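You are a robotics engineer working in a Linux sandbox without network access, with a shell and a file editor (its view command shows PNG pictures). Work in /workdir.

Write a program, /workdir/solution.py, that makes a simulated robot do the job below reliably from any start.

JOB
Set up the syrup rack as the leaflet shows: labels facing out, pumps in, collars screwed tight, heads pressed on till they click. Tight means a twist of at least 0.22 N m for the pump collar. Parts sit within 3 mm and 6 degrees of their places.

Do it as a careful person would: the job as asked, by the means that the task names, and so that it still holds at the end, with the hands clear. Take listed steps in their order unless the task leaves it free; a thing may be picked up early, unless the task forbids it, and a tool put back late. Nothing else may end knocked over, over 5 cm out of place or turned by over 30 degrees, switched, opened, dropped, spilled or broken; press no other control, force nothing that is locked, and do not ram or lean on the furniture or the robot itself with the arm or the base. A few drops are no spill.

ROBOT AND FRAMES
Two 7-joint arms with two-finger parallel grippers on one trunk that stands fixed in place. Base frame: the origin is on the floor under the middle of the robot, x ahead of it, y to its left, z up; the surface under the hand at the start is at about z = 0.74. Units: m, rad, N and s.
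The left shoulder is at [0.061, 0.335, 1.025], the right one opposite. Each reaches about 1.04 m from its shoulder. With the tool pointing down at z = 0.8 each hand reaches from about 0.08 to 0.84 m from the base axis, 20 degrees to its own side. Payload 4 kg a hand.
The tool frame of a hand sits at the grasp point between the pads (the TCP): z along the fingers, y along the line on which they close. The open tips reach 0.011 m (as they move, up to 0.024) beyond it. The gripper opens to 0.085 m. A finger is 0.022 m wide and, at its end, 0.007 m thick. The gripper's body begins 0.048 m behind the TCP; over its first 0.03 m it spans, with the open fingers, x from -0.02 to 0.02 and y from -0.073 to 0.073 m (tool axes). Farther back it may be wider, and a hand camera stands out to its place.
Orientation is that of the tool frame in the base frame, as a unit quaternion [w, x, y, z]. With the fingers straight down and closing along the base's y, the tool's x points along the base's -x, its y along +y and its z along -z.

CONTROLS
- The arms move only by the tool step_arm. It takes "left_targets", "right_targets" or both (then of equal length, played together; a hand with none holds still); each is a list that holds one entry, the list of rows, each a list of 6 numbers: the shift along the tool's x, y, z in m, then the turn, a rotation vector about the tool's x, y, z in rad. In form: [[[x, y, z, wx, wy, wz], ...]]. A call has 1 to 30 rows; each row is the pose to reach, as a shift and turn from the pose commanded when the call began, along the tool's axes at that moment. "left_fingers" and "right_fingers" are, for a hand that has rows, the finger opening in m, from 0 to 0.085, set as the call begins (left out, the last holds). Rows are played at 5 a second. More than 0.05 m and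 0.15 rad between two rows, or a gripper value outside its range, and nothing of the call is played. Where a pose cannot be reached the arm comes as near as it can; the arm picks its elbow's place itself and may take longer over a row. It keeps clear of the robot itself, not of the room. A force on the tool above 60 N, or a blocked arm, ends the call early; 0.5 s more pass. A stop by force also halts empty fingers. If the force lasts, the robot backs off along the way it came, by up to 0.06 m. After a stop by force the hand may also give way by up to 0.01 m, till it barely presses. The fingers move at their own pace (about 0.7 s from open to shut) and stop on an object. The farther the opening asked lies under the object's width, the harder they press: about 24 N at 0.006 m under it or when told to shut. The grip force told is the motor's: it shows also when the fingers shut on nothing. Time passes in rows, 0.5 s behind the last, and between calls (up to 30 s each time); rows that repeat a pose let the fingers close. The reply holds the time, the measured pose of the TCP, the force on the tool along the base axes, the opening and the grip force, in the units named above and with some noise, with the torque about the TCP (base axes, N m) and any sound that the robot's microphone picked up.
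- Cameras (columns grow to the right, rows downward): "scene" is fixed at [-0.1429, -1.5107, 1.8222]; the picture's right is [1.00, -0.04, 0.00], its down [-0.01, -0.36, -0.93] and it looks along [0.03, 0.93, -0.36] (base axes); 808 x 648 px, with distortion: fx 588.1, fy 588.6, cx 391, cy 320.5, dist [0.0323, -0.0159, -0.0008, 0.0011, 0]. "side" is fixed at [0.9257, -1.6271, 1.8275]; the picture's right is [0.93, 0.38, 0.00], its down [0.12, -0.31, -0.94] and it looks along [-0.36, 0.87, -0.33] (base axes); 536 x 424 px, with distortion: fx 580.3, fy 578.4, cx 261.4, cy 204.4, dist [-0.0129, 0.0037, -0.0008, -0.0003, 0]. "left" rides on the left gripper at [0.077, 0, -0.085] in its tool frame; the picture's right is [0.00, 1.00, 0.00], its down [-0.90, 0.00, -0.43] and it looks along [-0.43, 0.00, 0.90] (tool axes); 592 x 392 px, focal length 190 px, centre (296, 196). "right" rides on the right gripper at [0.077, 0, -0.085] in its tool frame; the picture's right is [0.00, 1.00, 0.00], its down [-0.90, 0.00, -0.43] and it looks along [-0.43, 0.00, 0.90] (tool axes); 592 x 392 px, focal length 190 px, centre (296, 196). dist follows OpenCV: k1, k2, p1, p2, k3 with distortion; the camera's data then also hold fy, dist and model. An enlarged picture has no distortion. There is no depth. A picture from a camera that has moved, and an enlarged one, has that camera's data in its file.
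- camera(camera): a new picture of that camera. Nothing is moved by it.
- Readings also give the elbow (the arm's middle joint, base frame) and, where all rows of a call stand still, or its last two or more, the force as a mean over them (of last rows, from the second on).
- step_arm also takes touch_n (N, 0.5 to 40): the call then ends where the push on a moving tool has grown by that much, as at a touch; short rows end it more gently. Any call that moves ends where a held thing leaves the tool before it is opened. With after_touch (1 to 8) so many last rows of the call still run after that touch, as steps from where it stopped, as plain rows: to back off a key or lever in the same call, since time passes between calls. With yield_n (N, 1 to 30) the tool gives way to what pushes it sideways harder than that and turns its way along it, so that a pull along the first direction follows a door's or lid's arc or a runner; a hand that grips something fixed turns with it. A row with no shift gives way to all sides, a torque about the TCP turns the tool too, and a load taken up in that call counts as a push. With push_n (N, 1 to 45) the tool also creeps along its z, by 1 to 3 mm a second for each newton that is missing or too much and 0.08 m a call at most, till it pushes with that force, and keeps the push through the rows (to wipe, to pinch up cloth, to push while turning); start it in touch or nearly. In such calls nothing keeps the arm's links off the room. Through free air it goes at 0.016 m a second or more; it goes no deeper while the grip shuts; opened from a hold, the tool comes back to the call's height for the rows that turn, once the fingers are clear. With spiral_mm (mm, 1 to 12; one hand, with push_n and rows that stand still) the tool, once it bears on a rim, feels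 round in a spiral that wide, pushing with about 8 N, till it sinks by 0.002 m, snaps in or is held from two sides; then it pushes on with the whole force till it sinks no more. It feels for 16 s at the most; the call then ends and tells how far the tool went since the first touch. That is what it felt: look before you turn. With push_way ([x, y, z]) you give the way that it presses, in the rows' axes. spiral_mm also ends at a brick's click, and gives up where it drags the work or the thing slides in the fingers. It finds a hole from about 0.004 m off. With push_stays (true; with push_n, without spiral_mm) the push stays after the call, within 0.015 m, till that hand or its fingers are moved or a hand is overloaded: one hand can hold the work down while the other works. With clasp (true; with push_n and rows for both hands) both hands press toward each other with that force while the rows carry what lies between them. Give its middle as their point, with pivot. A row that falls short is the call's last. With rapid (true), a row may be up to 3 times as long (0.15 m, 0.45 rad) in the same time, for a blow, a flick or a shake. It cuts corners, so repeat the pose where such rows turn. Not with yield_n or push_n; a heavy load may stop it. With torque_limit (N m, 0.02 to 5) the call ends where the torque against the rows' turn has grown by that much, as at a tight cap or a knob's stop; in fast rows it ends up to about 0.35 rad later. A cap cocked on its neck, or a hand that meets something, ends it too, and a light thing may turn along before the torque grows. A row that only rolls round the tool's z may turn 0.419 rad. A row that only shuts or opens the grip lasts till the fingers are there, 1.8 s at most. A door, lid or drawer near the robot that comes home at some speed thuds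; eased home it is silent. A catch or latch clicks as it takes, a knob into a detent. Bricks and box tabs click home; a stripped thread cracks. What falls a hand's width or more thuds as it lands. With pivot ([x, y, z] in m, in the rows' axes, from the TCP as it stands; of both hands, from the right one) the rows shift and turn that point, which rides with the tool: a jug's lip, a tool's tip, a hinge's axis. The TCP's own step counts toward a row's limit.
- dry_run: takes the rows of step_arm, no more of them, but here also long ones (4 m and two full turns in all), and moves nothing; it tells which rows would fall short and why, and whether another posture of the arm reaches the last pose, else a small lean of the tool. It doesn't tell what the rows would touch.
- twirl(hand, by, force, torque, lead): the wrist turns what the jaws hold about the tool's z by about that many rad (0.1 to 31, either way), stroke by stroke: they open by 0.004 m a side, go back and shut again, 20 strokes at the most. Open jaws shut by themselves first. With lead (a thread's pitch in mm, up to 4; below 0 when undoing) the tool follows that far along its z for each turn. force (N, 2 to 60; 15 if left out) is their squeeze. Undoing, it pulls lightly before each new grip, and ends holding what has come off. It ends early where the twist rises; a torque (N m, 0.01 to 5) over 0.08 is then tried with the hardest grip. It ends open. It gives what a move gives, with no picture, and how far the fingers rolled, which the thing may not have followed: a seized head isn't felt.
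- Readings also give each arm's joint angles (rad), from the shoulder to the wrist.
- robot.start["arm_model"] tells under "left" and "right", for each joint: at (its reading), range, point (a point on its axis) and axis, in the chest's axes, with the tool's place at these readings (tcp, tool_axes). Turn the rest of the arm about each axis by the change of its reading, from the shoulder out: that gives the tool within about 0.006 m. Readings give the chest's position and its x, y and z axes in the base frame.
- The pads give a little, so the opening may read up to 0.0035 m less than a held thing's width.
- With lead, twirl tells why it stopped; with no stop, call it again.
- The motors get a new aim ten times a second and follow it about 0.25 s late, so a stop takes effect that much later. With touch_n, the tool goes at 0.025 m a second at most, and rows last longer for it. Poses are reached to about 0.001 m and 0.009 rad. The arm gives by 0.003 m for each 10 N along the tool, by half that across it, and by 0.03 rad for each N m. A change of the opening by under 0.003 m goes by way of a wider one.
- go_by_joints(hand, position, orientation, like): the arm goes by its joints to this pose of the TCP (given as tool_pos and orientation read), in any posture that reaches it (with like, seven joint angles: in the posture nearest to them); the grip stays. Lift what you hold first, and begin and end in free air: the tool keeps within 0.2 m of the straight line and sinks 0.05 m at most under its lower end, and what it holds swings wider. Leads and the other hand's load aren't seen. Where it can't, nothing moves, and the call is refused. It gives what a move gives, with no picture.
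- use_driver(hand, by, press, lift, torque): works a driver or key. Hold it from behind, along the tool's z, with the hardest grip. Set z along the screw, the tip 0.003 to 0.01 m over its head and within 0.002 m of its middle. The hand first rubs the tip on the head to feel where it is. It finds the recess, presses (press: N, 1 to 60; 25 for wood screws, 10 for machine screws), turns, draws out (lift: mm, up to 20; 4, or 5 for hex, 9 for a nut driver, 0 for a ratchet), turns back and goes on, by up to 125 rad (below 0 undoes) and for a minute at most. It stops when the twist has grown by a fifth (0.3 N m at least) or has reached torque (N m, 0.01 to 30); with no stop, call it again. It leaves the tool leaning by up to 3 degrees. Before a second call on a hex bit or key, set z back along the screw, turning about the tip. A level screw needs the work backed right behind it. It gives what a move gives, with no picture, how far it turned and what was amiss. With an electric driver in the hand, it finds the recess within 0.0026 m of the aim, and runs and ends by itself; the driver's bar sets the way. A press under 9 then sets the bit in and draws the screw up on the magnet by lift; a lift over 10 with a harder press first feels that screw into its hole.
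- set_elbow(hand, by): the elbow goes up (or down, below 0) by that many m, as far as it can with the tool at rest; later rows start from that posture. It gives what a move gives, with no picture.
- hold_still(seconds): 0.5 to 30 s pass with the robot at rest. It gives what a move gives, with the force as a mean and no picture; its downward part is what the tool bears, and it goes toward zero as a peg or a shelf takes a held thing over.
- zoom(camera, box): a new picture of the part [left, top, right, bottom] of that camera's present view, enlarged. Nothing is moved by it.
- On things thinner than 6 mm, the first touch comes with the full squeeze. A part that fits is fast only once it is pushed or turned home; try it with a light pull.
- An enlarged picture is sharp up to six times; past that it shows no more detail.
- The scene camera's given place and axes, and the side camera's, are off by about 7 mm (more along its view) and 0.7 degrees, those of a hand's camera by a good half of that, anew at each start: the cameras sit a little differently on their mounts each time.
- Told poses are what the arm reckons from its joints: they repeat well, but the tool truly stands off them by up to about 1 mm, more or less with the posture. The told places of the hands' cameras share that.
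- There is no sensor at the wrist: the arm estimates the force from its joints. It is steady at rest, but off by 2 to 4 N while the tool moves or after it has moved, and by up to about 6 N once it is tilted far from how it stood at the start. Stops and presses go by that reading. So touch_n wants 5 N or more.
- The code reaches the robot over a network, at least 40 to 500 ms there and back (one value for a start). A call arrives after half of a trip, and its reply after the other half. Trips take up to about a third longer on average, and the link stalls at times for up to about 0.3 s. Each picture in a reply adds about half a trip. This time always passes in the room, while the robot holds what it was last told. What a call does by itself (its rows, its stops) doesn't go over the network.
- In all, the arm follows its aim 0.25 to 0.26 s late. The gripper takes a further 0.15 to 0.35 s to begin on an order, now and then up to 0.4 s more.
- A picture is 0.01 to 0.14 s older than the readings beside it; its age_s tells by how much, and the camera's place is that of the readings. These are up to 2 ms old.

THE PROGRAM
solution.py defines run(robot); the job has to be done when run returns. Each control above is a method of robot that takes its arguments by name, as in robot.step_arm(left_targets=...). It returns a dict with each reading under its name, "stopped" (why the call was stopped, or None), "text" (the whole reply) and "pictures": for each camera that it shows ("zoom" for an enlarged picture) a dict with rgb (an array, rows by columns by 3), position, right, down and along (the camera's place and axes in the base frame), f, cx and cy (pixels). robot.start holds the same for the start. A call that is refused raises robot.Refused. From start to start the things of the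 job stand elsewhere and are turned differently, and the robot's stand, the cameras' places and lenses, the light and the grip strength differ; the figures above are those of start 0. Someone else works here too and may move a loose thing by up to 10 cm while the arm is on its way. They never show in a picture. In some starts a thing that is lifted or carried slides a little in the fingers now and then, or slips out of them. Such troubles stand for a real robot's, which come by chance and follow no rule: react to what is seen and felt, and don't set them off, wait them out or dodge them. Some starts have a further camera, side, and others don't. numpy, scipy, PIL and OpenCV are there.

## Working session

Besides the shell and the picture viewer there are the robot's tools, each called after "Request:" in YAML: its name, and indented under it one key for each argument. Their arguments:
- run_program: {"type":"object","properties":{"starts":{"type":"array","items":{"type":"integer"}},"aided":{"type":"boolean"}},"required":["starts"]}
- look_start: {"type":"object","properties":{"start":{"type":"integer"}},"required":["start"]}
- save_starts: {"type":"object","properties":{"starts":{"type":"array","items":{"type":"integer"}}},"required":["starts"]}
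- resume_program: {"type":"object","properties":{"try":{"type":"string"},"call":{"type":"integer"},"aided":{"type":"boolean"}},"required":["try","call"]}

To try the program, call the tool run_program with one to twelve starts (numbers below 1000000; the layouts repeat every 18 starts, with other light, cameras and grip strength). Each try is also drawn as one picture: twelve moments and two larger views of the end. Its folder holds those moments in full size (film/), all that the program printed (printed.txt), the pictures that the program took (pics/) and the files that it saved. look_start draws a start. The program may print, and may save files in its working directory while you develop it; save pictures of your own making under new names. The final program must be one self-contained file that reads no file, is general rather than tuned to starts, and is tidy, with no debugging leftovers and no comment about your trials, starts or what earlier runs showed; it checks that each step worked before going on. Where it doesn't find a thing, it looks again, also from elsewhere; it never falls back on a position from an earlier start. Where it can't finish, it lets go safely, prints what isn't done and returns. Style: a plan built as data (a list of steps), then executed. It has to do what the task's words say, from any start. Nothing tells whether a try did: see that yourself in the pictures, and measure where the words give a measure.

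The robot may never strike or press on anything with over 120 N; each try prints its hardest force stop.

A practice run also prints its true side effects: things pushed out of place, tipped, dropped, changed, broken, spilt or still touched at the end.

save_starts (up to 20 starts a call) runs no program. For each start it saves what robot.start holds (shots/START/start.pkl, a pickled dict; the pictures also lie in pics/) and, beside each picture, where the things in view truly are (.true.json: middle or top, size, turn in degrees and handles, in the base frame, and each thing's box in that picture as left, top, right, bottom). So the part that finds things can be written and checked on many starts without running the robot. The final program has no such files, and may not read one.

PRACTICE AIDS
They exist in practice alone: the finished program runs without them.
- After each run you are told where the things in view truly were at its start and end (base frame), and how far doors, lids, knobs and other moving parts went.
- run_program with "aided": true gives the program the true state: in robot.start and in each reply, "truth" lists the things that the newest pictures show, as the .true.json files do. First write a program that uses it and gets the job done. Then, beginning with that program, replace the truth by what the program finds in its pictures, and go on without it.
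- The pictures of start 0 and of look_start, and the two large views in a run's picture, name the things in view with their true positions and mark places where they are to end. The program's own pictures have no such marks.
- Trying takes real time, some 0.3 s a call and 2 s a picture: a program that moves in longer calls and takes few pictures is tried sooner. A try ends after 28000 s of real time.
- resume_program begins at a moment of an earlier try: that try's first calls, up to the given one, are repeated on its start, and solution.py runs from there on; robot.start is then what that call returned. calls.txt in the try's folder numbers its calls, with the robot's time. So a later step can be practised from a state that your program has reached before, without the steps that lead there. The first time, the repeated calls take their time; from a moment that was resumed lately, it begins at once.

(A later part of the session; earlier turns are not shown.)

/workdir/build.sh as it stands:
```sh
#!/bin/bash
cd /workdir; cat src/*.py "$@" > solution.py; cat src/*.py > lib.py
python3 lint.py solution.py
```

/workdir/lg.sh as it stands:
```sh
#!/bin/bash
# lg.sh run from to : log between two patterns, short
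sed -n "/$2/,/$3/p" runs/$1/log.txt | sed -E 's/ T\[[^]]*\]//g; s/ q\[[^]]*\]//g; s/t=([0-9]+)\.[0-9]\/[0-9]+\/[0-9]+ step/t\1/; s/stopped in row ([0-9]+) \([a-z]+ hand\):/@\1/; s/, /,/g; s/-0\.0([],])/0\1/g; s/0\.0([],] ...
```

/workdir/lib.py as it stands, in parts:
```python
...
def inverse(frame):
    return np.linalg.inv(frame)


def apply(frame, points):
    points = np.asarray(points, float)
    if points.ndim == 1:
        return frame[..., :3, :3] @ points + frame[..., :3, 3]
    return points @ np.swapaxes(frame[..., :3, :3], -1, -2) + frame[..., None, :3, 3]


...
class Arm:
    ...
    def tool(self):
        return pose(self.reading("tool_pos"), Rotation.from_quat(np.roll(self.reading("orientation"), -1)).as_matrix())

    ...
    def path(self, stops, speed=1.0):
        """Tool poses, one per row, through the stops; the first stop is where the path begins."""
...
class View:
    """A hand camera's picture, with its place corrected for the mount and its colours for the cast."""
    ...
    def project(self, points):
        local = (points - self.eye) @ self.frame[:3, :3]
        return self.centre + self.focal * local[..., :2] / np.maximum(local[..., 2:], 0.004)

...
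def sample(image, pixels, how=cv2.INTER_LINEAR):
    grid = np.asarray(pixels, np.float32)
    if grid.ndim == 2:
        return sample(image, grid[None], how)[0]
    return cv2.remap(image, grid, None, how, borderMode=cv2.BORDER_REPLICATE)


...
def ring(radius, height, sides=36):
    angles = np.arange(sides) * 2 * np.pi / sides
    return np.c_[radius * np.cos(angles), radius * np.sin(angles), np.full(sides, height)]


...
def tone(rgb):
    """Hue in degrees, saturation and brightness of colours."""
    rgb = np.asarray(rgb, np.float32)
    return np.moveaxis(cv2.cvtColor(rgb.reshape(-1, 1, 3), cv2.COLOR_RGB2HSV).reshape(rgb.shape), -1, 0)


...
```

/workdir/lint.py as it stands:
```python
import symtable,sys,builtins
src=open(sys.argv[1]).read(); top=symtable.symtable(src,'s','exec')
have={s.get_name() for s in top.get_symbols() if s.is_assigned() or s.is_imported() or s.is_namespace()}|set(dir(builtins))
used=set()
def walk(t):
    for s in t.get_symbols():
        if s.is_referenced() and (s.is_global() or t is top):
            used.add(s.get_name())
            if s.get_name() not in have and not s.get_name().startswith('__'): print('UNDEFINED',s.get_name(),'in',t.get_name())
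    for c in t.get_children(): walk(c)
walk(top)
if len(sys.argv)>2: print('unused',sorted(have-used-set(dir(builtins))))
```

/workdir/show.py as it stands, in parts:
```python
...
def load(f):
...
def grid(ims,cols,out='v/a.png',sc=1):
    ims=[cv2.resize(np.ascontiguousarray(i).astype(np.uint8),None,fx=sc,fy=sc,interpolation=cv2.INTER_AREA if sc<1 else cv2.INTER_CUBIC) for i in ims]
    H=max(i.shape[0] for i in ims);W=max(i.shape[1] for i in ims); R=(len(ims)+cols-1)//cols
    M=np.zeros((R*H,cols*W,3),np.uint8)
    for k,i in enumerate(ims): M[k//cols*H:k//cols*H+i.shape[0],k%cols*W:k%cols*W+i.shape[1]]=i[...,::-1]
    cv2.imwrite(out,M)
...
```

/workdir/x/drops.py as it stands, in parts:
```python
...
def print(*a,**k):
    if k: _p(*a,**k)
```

```bash
cd /workdir && cat sh2.py show.py; ./lg.sh 018_start21 "STEP 1 " "STEP 2" 170 | head -70
```

```text
import sys,pickle,cv2,show
ims=[]
for a in sys.argv[3:]:
    if ':' in a: d,a=a.split(':'); r,s=d.split('_')
    im=pickle.load(open(f'runs/{int(r):03d}_start{s}/p{int(a):03d}.pkl','rb'))[0]['rgb'].copy(); cv2.putText(im,s+':'+a,(3,20),0,0.7,(255,255,0),2); ims.append(im)
show.grid(ims,int(sys.argv[1]),sc=float(sys.argv[2]))
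import sys,pickle,cv2,numpy as np
def load(f):
    from lib import View
    import lib,os,re
    d=pickle.load(open(f,'rb'))
    if len(d)>4: g=d[4]
    elif re.search(r'01[567]_start',f):
        D=os.path.dirname(f); h=next(l.split()[2] for l in open(D+'/log.txt') if l.startswith('%d '%int(f[len(D)+2:-4])))
        if (D,h) not in _G: _G[D,h]=lib.grey_gains(View(*pickle.load(open(D+('/p003.pkl' if h=='left' else '/p004.pkl'),'rb'))[:3]))
        g=_G[D,h]
    else: g=1
    v=View(*d[:3],g); v.truth=d[3] if len(d)>3 else None; return v
_G={}
def grid(ims,cols,out='v/a.png',sc=1):
    ims=[cv2.resize(np.ascontiguousarray(i).astype(np.uint8),None,fx=sc,fy=sc,interpolation=cv2.INTER_AREA if sc<1 else cv2.INTER_CUBIC) for i in ims]
    H=max(i.shape[0] for i in ims);W=max(i.shape[1] for i in ims); R=(len(ims)+cols-1)//cols
    M=np.zeros((R*H,cols*W,3),np.uint8)
    for k,i in enumerate(ims): M[k//cols*H:k//cols*H+i.shape[0],k%cols*W:k%cols*W+i.shape[1]]=i[...,::-1]
    cv2.imwrite(out,M)
if __name__=='__main__':
    d=sys.argv[1]; ims=[]
    for n in sys.argv[4:]:
        im=pickle.load(open(f'{d}/{n}.pkl','rb'))[0]['rgb'].copy(); cv2.putText(im,n,(3,14),0,0.5,(255,255,0),1); ims.append(im)
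    grid(ims,int(sys.argv[2]),sc=float(sys.argv[3]))
def rect(v,o,ex,ey,xr,yr,res,step,label=2):
    xs=np.arange(xr[0],xr[1],res);ys=np.arange(yr[1],yr[0],-res)
    P=np.array(o)+(xs[None,:,None]*np.array(ex)+ys[:,None,None]*np.array(ey))/1000
    from lib import sample
    im=sample(v.rgb,v.project(P),cv2.INTER_CUBIC).clip(0,255).astype(np.uint8); ov=im.copy()
    for k in range(int(np.ceil(xr[0]/step)),int(xr[1]/step)+1):
        u=int(round((k*step-xr[0])/res)); cv2.line(ov,(u,0),(u,9999),(0,255,255),1)
    for k in range(int(np.ceil(yr[0]/step)),int(yr[1]/step)+1):
        u=int(round((yr[1]-k*step)/res)); cv2.line(ov,(0,u),(9999,u),(0,255,255),1)
    im=cv2.addWeighted(im,.72,ov,.28,0)
    for k in range(int(np.ceil(xr[0]/step)),int(xr[1]/step)+1):
        if k%label==0: cv2.putText(im,str(k*step),(int((k*step-xr[0])/res)+1,10),0,.35,(255,0,0),1)
    for k in range(int(np.ceil(yr[0]/step)),int(yr[1]/step)+1):
        if k%label==0: cv2.putText(im,str(k*step),(0,int((yr[1]-k*step)/res)-1),0,.35,(255,0,0),1)
    return im
def vert(v,xy,xr,zr,res,step):
    d=np.r_[np.array(xy)-v.eye[:2],0]; d/=np.linalg.norm(d)
    return rect(v,[*xy,.74],[d[1],-d[0],0],[0,0,1],xr,zr,res,step)
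def tri(vs,us):
    A=0;b=0
    for v,u in zip(vs,us):
        d=v.ray(u);d/=np.linalg.norm(d);M=np.eye(3)-np.outer(d,d);A=A+M;b=b+M@v.eye
    return np.linalg.solve(A,b)
def over(v,items,screens=(),im=None,sc=1):
    from lib import outline,apply
    if im is None: im=cv2.resize(v.rgb.clip(0,255).astype(np.uint8),None,fx=sc,fy=sc,interpolation=cv2.INTER_CUBIC)
    for sh,fr in items:
        P,_=outline(sh,fr,v,screens)
        for u in v.project(apply(fr,P)): cv2.circle(im,tuple(int(round(((k+.5)*sc-.5)*8)) for k in u),7,(0,255,255),-1,cv2.LINE_AA,3)
    return im
def dimfit(make,x0,frame,views,spread,reach=.003,it=5,span=.0012):
    """fits dims x (mm) of shape make(x) together with the pose"""
    import lib as l
    from scipy.spatial import cKDTree
    x=np.array(x0,float)
    frame,m=l.fit(make(x),frame,views,spread,reach=reach)
    for _ in range(it):
        J=[];M=[];W=[];G=[]
        sh=make(x); shs=[]
        for e in np.eye(len(x)):
            s=make(x+.15*e); s.spacing=1e-5; shs.append(s)
        for v in views:
            P,N=l.outline(sh,frame,v)
            if len(P)<5: continue
            size=np.linalg.norm(l.apply(frame,sh.middle)-v.eye)/v.focal; u=v.project(l.apply(frame,P)); sp=max(span,2*size); off=np.linspace(-sp,sp,31)
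            mi,h=l.peaks(l.edge_strength(v,u,N,off/size),off,np.exp(-.5*(off/sp)**2)); j=[]
            b=l.pose(frame[:3,3])
            for e in np.eye(6): j.append(((v.project(l.apply(b@l.mounted(e*1e-5)@l.inverse(b)@frame,P))-u)*N).sum(1)*size/1e-5)
            for s in shs:
                Q,_=l.outline(s,frame,v); d,k=cKDTree(Q).query(P); j.append(np.clip(((v.project(l.apply(frame,Q[k]))-u)*N).sum(1)*size/.15e-3,-2,2)*(d<.002))
            J.append(np.array(j).T);M.append(mi);W.append(h*(h>.25));G.append(np.full(len(h),.0002+.5*size))
        st=l.robust_step(np.vstack(J),np.hstack(M),np.hstack(W),0,np.r_[np.maximum(spread,1e-6),[.001]*len(x)],np.hstack(G))
        frame=b@l.mounted(st[:6])@l.inverse(b)@frame; x+=st[6:]*1e3
    print('dims',x.round(2),'pos',frame[:3,3].round(4),'yaw',np.degrees(l.yaw_of(frame)).round(2),'match',round(m,2),round(l.fit(make(x),frame,views,spread)[1],2))
    return make(x),frame
    STEP 1 bottle of the banana syrup call 57
    LEG ban.bottle l cost 1.5 lean 42 take -10 put -40 
58 t92 L=9 Lfingers=0.039 | [0.9444,0.3533,0.9342] F[-0.8,-2.9,-2.9] g0.0397/0.0
    remeasure True bottle 0.95 [0.8,0.5,0,0,0,-1.3]
61 t95 L=2 | [0.9458,0.3525,0.9097] F[-1.0,-3.0,-1.5] g0.0397/0.1
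62 t97 touch_n=12 L=5 | [0.9457,0.3531,0.8797] F[-1.5,-3.9,-0.3] g0.0397/0.0
63 t99 L=1 Lfingers=0.0 | [0.9456,0.3531,0.8807] F[-1.9,-3.4,-1.2] g0.0275/41.7
    remeasure True bottle 1.00 [0,-0.3,0,0,0,0]
65 t101 L=4 | [0.9456,0.3528,0.9201] F[-1.8,-4.0,-5.2] g0.0275/42.1
66 t104 L=19 | [0.924,0.3482,1.068] F[0.5,-2.3,-0.4] g0.0/33.9 @7 the held thing left the tool; the commanded pose is now the measured one
    SETBACK the bottle slipped out of the fingers
67 t105 L=3 Lfingers=0.085 | [0.843,0.3477,1.0761] F[-0.6,-3.1,-1.3] g0.0853/0.1
    read_label True bottle 0.91 [0.8,1.0,0,0,0,0.5]
    read_label True bottle 0.97 [-0.1,0,0,0,0,-0.1]
72 t111 L=6 | [0.7033,0.4155,0.9394] F[1.6,-1.6,-0.4] g0.0853/0.1
    read_label True bottle 0.94 [-0.4,-0.4,0,0,0,-3.4]
    LEG ban.bottle l cost 1.4 lean 42 take -11 put -40 
74 t114 L=7 Lfingers=0.039 | [0.9422,0.3533,0.9316] F[-0.9,-0.9,-1.5] g0.0393/0.2
    remeasure True bottle 0.94 [0.5,0.1,0,0,0,3.0]
77 t117 L=2 | [0.943,0.3521,0.9103] F[-0.3,-3.2,-2.1] g0.0393/0.0
78 t119 touch_n=12 L=5 | [0.9427,0.3527,0.8793] F[-2.2,-2.6,0.2] g0.0393/0.2
79 t121 L=1 Lfingers=0.0 | [0.9424,0.3525,0.8797] F[-1.0,-4.3,-1.2] g0.0275/41.3
    remeasure True bottle 0.95 [0.1,0.4,0,0,0,0.1]
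81 t124 L=4 | [0.9425,0.3525,0.9192] F[-1.2,-3.2,-6.6] g0.0275/42.5
82 t129 L=19 | [0.716,0.1303,0.9251] F[-0.5,-0.7,-4.2] g0.0273/41.7
    measure_load None bottle 0.89 [0.2,-0.4,-0.4,-0.2,-0.2,0]
    remeasure True rack 0.86 [0.3,-0.2,0,0,0,0]
85 t132 L=4 | [0.7506,0.101,0.9237] F[-0.5,-1.8,-7.1] g0.0273/41.8
86 t134 touch_n=8 L=7 | [0.7513,0.1002,0.9097] F[0.2,-2.0,-5.5] g0.0273/41.9 @5 TOUCH
87 t136 touch_n=8 L=5 | [0.7515,0.1007,0.9098] F[0.7,-1.4,-5.8] g0.0273/41.4 @3 TOUCH
88 t137 L=1 | [0.7493,0.0998,0.9245] F[-1.9,-2.1,-6.1] g0.0273/41.7
89 t139 L=3 | [0.7189,0.1267,0.9262] F[-0.5,-4.1,-6.7] g0.0273/42.1
    measure_load None bottle 0.90 [-0.6,0.3,0.2,0.1,0.1,0]
    remeasure True rack 0.88 [-0.1,0.1,0,0,0,0]
92 t142 L=4 | [0.7514,0.1003,0.9229] F[-0.8,-0.1,-6.6] g0.0273/41.7
93 t144 L=2 | [0.7506,0.1018,0.9242] F[-1.1,-0.7,-6.9] g0.0273/41.6
94 t145 L=2 | [0.7503,0.1002,0.9235] F[-0.7,-0.5,-6.7] g0.0273/41.6
95 t147 touch_n=8 L=7 | [0.7506,0.1001,0.9101] F[2.7,-3.0,-3.9] g0.0273/41.8 @5 TOUCH
96 t149 touch_n=8 L=5 | [0.7507,0.0997,0.91] F[0.5,-2.7,-3.5] g0.0273/42.4 @3 TOUCH
97 t150 L=1 | [0.7507,0.101,0.9254] F[0.1,-2.7,-5.1] g0.0273/41.4
98 t152 L=3 | [0.7144,0.1314,0.9256] F[-0.1,-2.8,-6.2] g0.0273/41.6
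    measure_load None bottle 0.91 [-0.6,0.3,0.1,0.1,0.1,0]
    remeasure True rack 0.87 [0.2,-0.2,0,0,0,0]
101 t156 L=4 | [0.7509,0.1003,0.9236] F[0.2,-0.7,-5.9] g0.0273/41.6
102 t158 touch_n=8 L=7 | [0.7513,0.1002,0.9099] F[0.7,-1.1,-3.2] g0.0273/42.1 @5 TOUCH
103 t159 touch_n=8 L=5 | [0.7513,0.1007,0.91] F[1.3,-0.9,-4.5] g0.0273/42.0 @3 TOUCH
104 t161 L=1 | [0.7506,0.0999,0.9253] F[-0.6,-0.7,-6.9] g0.0273/42.0
    SETBACK the bottle does not go in
105 t166 L=20 | [0.9414,0.3538,0.9244] F[-1.7,-1.8,-3.6] g0.0273/41.5
    measure_load None bottle 0.83 [-0.9,0,0.3,0,0.2,0]
107 t168 L=2 | [0.9415,0.3521,0.9099] F[-1.3,-1.5,-5.5] g0.0273/41.6
108 t169 L=2 | [0.9429,0.3527,0.9162] F[-1.3,-2.1,-5.5] g0.0273/41.5
109 t171 L=2 | [0.9421,0.3526,0.9172] F[-0.8,-3.0,-6.1] g0.0273/42.2
110 t174 touch_n=8 L=7 | [0.9428,0.3521,0.8802] F[-1.7,-3.2,1.9] g0.0273/42.2
111 t177 L=1 Lfingers=0.039 | [0.9427,0.3521,0.8804] F[-0.1,-3.5,-1.3] g0.0389/0.1
112 t178 L=3 | [0.9424,0.3522,0.9303] F[-0.4,-1.3,-4.4] g0.0389/0.2
    LEG ban.bottle l cost 1.3 lean 42 take -8 put -40 
113 t180 L=2 Lfingers=0.039 | [0.9425,0.352,0.9323] F[0.9,-3.4,-2.8] g0.0389/0.1
    remeasure True bottle 0.95 [-1.1,-1.2,0,0,0,2.8]
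116 t182 L=2 | [0.9423,0.3507,0.9095] F[-2.2,-2.0,-1.8] g0.0389/0.0
117 t185 touch_n=12 L=5 | [0.9423,0.3515,0.8801] F[0.2,-2.5,-1.5] g0.0389/0.1
118 t186 L=1 Lfingers=0.0 | [0.9423,0.3512,0.88] F[-0.3,-2.8,-1.7] g0.0275/42.2
    remeasure True bottle 0.96 [0.2,0.5,0,0,0,0.1]
120 t189 L=4 | [0.9425,0.3518,0.9197] F[-0.1,-3.3,-6.3] g0.0275/42.3
121 t194 L=19 | [0.7167,0.1294,0.9254] F[0.1,-2.1,-5.8] g0.0275/41.5
    measure_load None bottle 0.99 [0,-0.2,0.6,-0.2,-0.2,0]
    remeasure True rack 0.87 [-0.2,-0.2,0,0,0,0]
124 t197 L=4 | [0.7507,0.0992,0.9241] F[-0.6,-1.3,-7.0] g0.0275/42.0
125 t199 L=2 | [0.7516,0.1001,0.9242] F[0.1,-0.1,-7.4] g0.0275/42.2
126 t202 touch_n=8 L=7 | [0.752,0.0996,0.886] F[-2.4,-1.8,1.8] g0.0275/41.8
```

```bash
cd /workdir && ./build.sh >/dev/null; cat > tt.py <<'E'
import sys,pickle,numpy as np,show,os
from lib import *
np.set_printoptions(precision=1,suppress=True,linewidth=160)
run,pat=sys.argv[1:3]
for n in range(int(sys.argv[3]),int(sys.argv[4])+1):
    f=f'runs/{run}/p{n:03d}.pkl'
    if not os.path.exists(f): continue
    v=show.load(f)
    for t in v.truth or []:
        if pat in t['name']:
            p=np.array(t.get('middle',t.get('top')))
            print(n,t['name'],p*1000,t.get('turn'),'size',np.array(t['size'])*1000,'rel',(p-v.tool[:3,3])*1000,'tool',apply(inverse(v.tool),p)*1000)
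E
python3 - <<'E'
import pickle
d=pickle.load(open('/workdir/runs/018_start21/p083.pkl','rb'))
print(d[3][:3], [t['name'] for t in d[3]])
E
```

```text
[{'name': 'caramel bottle', 'centre': [0.758, 0.185, 0.813], 'size': [0.05, 0.05, 0.133], 'yaw': -90.0, 'tilt': 0, 'foot_top_z': [0.746, 0.879]}, {'name': 'pump stem', 'centre': [0.66, -0.215, 0.83], 'size': [0.028, 0.028, 0.165], 'yaw': -90.0, 'tilt': 0, 'foot_top_z': [0.748, 0.913]}, {'name': 'caramel tag', 'centre': [0.535, 0.041, 0.763], 'size': [0.044, 0.006, 0.038], 'yaw': -90.0, 'tilt': 0, 'foot_top_z': [0.744, 0.782]}] ['caramel bottle', 'pump stem', 'caramel tag', 'banana bottle', 'pump stem', 'banana tag', 'cherry bottle', 'pump stem', 'cherry tag', 'mint bottle', 'pump stem', 'mint tag', 'pump collar', 'pump head', 'pump collar', 'pump head']
```

```bash
cd /workdir && cat > tt.py <<'E'
import sys,pickle,numpy as np,show,os
from lib import *
np.set_printoptions(precision=1,suppress=True,linewidth=160)
run,pat=sys.argv[1:3]
for n in range(int(sys.argv[3]),int(sys.argv[4])+1):
    f=f'runs/{run}/p{n:03d}.pkl'
    if not os.path.exists(f): continue
    v=show.load(f)
    for t in v.truth or []:
        if pat in t['name']:
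            p=np.array(t['centre'])
            print(n,p*1000,'yaw',t['yaw'],'tilt',t['tilt'],'rel',(p-v.tool[:3,3])*1000,'tool',apply(inverse(v.tool),p)*1000)
E
python3 tt.py 018_start21 "banana bottle" 75 123; echo; python3 tt.py 018_start27 "caramel tag" 230 358 | awk '{k=$2$3$4$5; if(k!=p)print; p=k}'; echo; python3 tt.py 018_start19 "caramel tag" 200 383 | awk '{k=$2$3$4$5; if(k!=p)print; p=k}'; python3 sh2.py 3 0.55 18_27:322 327 330 18_19:366 371 374 18_21:83 84 122
```

```text
75 [952. 351. 806.] yaw -58.0 tilt 0 rel [   9.5   -2.6 -126. ] tool [-76.7   0.2 100.5]
76 [952. 351. 806.] yaw -58.0 tilt 0 rel [   9.5   -2.5 -126.1] tool [-76.7   0.1 100.6]
80 [952. 351. 807.] yaw -58.0 tilt 0 rel [  9.1  -1.7 -73.1] tool [-41.9   0.5  60.6]
83 [723. 124. 851.] yaw -87.0 tilt 0 rel [  6.3  -6.5 -74.2] tool [-42.7   1.   61.4]
84 [723. 124. 852.] yaw -87.0 tilt 0 rel [  6.2  -6.5 -73.4] tool [-42.2   1.1  60.8]
90 [725. 121. 852.] yaw -87.0 tilt 1 rel [  5.5  -5.9 -74. ] tool [-43.2   0.9  60.6]
91 [725. 121. 852.] yaw -87.0 tilt 1 rel [  5.6  -5.9 -73.9] tool [-43.1   0.9  60.6]
99 [720. 126. 852.] yaw -87.0 tilt 1 rel [  4.9  -5.3 -73.2] tool [-43.3   0.7  59.5]
100 [720. 126. 852.] yaw -87.0 tilt 1 rel [  4.9  -5.2 -73.2] tool [-43.3   0.6  59.5]
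106 [949. 352. 846.] yaw -54.0 tilt 1 rel [  7.3  -0.9 -73.7] tool [-43.4  -0.1  60. ]
114 [951. 350. 807.] yaw -55.0 tilt 0 rel [   8.2   -2.4 -125. ] tool [-77.3   1.6  98.6]
115 [951. 350. 807.] yaw -55.0 tilt 0 rel [   8.2   -2.4 -125.1] tool [-77.4   1.6  98.7]
119 [951. 351. 807.] yaw -55.0 tilt 0 rel [  8.2  -0.4 -73.2] tool [-42.8  -0.3  60. ]
122 [723. 124. 852.] yaw -90.0 tilt 0 rel [  5.9  -5.3 -73.7] tool [-43.1   0.3  60.3]
123 [723. 124. 852.] yaw -90.0 tilt 0 rel [  5.9  -5.3 -73.7] tool [-43.1   0.3  60.3]

231 [535.  -9. 763.] yaw -90.0 tilt 0 rel [-166.3 -146.7 -186. ] tool [-137.9  216.4  133.9]
262 [539.  -9. 763.] yaw -90.0 tilt 17 rel [-223.5  194.5  -61.2] tool [-263.4  143.2  -40.3]
330 [665. 135. 805.] yaw -90.0 tilt 17 rel [ 11.9   0.1 -22.2] tool [-8.6 -0.1 23.7]
339 [650. 135. 805.] yaw -90.0 tilt 17 rel [ 11.8   0.4 -22.5] tool [-8.7 -0.4 23.9]
347 [636. 135. 805.] yaw -90.0 tilt 17 rel [ 12.4  -0.2 -22.4] tool [-8.3  0.2 24.3]
357 [712. 134. 777.] yaw -89.0 tilt 90 rel [ 75.3  -1.  -91.6] tool [-17.9   1.3 117.2]

206 [531.  41. 763.] yaw -90.0 tilt 17 rel [-172.7 -148.6 -186.2] tool [-131.2  221.4  142.7]
371 [531.  42. 763.] yaw -90.0 tilt 17 rel [ -5.8  -0.9 -24.4] tool [ 4.6  0.9 24.7]
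374 [640. 390. 790.] yaw -38.0 tilt 17 rel [ -4.3  -5.4 -23.9] tool [ 3.3  0.  24.7]
383 [635. 382. 743.] yaw -38.0 tilt 90 rel [  2.8  -1.  -91.6] tool [-67.2   2.9  62.3]
```

View /workdir/v/a.png

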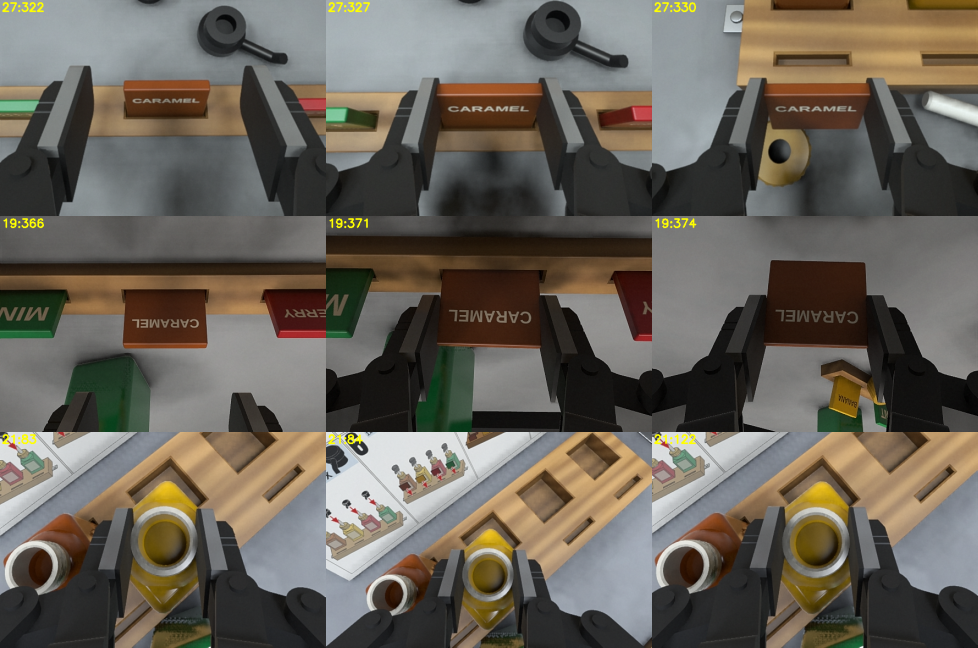

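```bash
cd /workdir && cat > tt2.py <<'E'
import glob,pickle,os,sys
for d in sorted(glob.glob('runs/01[678]_*')):
    seen={}; out=[]
    for f in sorted(glob.glob(d+'/p*.pkl'),key=lambda f:int(os.path.basename(f)[1:-4])):
        t=pickle.load(open(f,'rb'))[3] or []
        n=int(os.path.basename(f)[1:-4])
        for o in t:
            if 'tag' in o['name'] and o['centre'][2]<0.765 and o['centre'][2]>0.76:
                if 4<o['tilt']<30 and seen.get(o['name'],(0,0))[0]<=4: out.append(f"{o['name'][:3]} tilt {o['tilt']} between {seen.get(o['name'],(0,0))[1]}-{n}")
                seen[o['name']]=(o['tilt'],n)
    if out: print(d,out)
E
python3 tt2.py; grep -n "STEP" runs/018_start19/log.txt | head -10
```

```text
runs/018_start19 ['car tilt 17 between 129-137', 'ban tilt 17 between 226-235']
runs/018_start21 ['ban tilt 8 between 347-356', 'car tilt 17 between 427-434']
runs/018_start27 ['car tilt 17 between 251-262']
38:    STEP 0 bottle of the caramel syrup call 28
65:    STEP 1 bottle of the banana syrup call 48
91:    STEP 2 bottle of the cherry syrup call 67
117:    STEP 3 bottle of the mint syrup call 86
118:    STEP 4 stem of the caramel syrup call 86
142:    STEP 5 stem of the banana syrup call 103
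168:    STEP 6 stem of the cherry syrup call 122
185:    STEP 7 stem of the mint syrup call 134
203:    STEP 8 collar of the caramel syrup call 147
269:    STEP 9 collar of the banana syrup call 206
```

```bash
cd /workdir
python3 - <<'E'
import pickle,show,cv2
ims=[]
for s in (27,19,21,24,35,23):
    for j in (1,):
        w,t,m,g,ga,tr=pickle.load(open(f'runs/018_start{s}/L{j}.pkl','rb'))
        im=(w['rgb']*ga).clip(0,255).astype('uint8').copy(); cv2.putText(im,f'{s}:{j}',(3,20),0,0.7,(255,255,0),2); ims.append(im)
show.grid(ims,2,sc=1.2)
E
```

```text
(no output)
```

View /workdir/v/a.png

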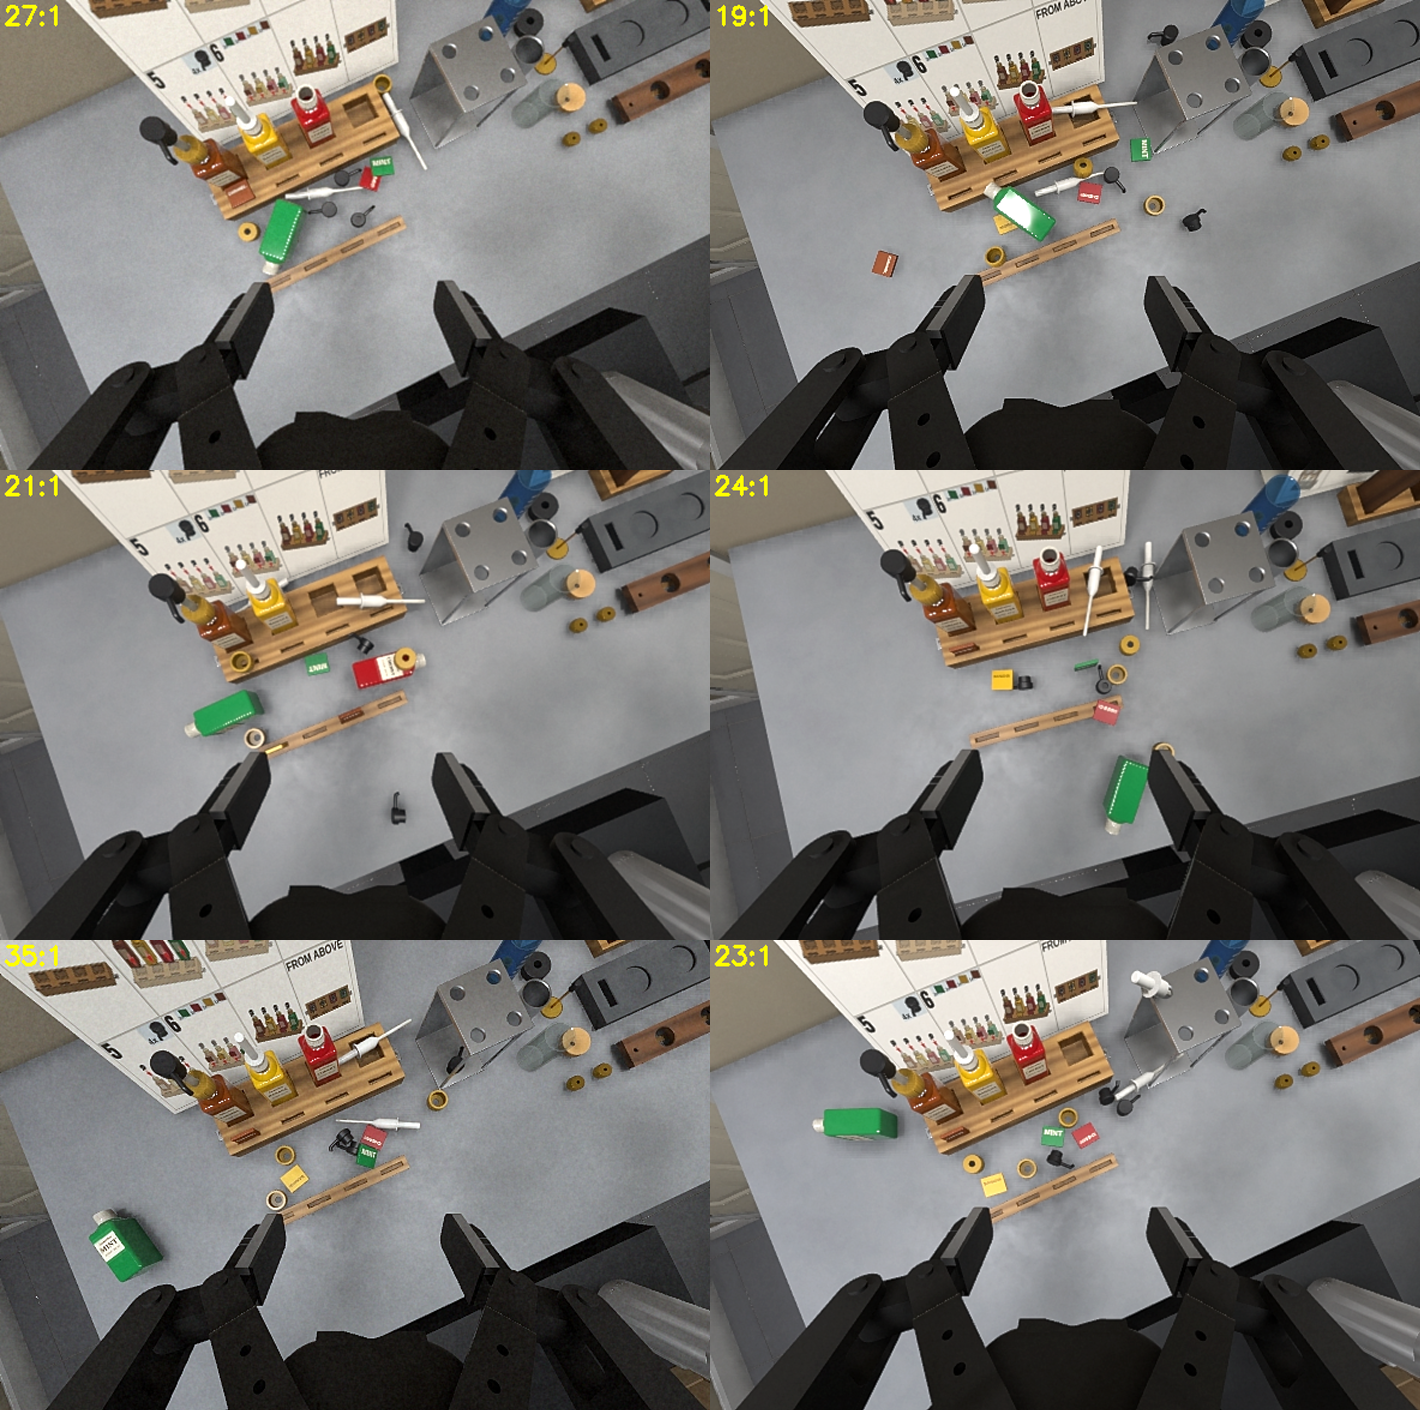

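```bash
cd /workdir
cat > t.py <<'E'
import pickle,show,cv2,numpy as np
from lib import *
rows={}
for s in (27,19,21,24,35,23):
    for j in range(3):
        try: w,tiles,m,g,ga,tr=pickle.load(open(f'runs/018_start{s}/L{j}.pkl','rb'))
        except: continue
        v=View(w,m,g,ga)
        cb=[t for t in tr if t['name']=='caramel bottle'][0]['centre']; rack=np.array([cb[0],cb[1]-.135,.74])
        P=rack+np.c_[np.full(60,-.045),np.linspace(-.17,.17,60),np.full(60,.032)]
        rows.setdefault('wood',[]).append((s,np.percentile(tone(sample(v.rgb,v.project(P))),[15,50,85],axis=1).T))
        for t in tr:
            if t['centre'][2]<.79 and ('tag' in t['name'] and t['tilt']>80 or 'collar' in t['name']):
                P=np.array(t['centre'])+ring(.016,.009 if 'collar' in t['name'] else .003,24)
                rows.setdefault(t['name'],[]).append((s,np.percentile(tone(sample(v.rgb,v.project(P))),[15,50,85],axis=1).T))
for k,r in rows.items():
    print(k,' '.join('%d:h%.0f-%.0f/s%.2f'%(s,a[0,0],a[0,2],a[1,1]) for s,a in r[::2]))
E
python3 t.py
```

```text
wood 27:h30-34/s0.50 27:h29-33/s0.47 19:h31-33/s0.50 21:h31-35/s0.49 21:h31-37/s0.46 24:h30-33/s0.49 35:h31-35/s0.48 35:h30-33/s0.46 23:h29-33/s0.49
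caramel tag 27:h18-20/s0.61 27:h17-19/s0.57 19:h18-20/s0.56
banana tag 27:h135-140/s0.64 27:h136-139/s0.42 19:h42-197/s0.51 24:h42-43/s0.65 24:h43-45/s0.72 35:h43-45/s0.55 23:h41-42/s0.54 23:h42-43/s0.59
cherry tag 27:h4-359/s0.70 27:h4-359/s0.56 19:h1-359/s0.54 21:h217-242/s0.01 21:h212-233/s0.01 24:h2-360/s0.48 35:h4-359/s0.58 35:h1-359/s0.39 23:h3-359/s0.50
mint tag 27:h111-139/s0.40 27:h106-137/s0.35 19:h116-138/s0.50 21:h105-137/s0.36 21:h117-138/s0.28 35:h127-141/s0.56 23:h127-139/s0.38 23:h115-140/s0.28
pump collar 27:h203-244/s0.02 27:h234-247/s0.01 19:h38-41/s0.68 19:h38-40/s0.67 19:h38-40/s0.66 21:h33-35/s0.21 24:h39-40/s0.50 24:h38-40/s0.42 35:h41-43/s0.49 35:h40-42/s0.48 35:h38-38/s0.36 23:h39-40/s0.41 23:h38-40/s0.49 23:h38-38/s0.42
```

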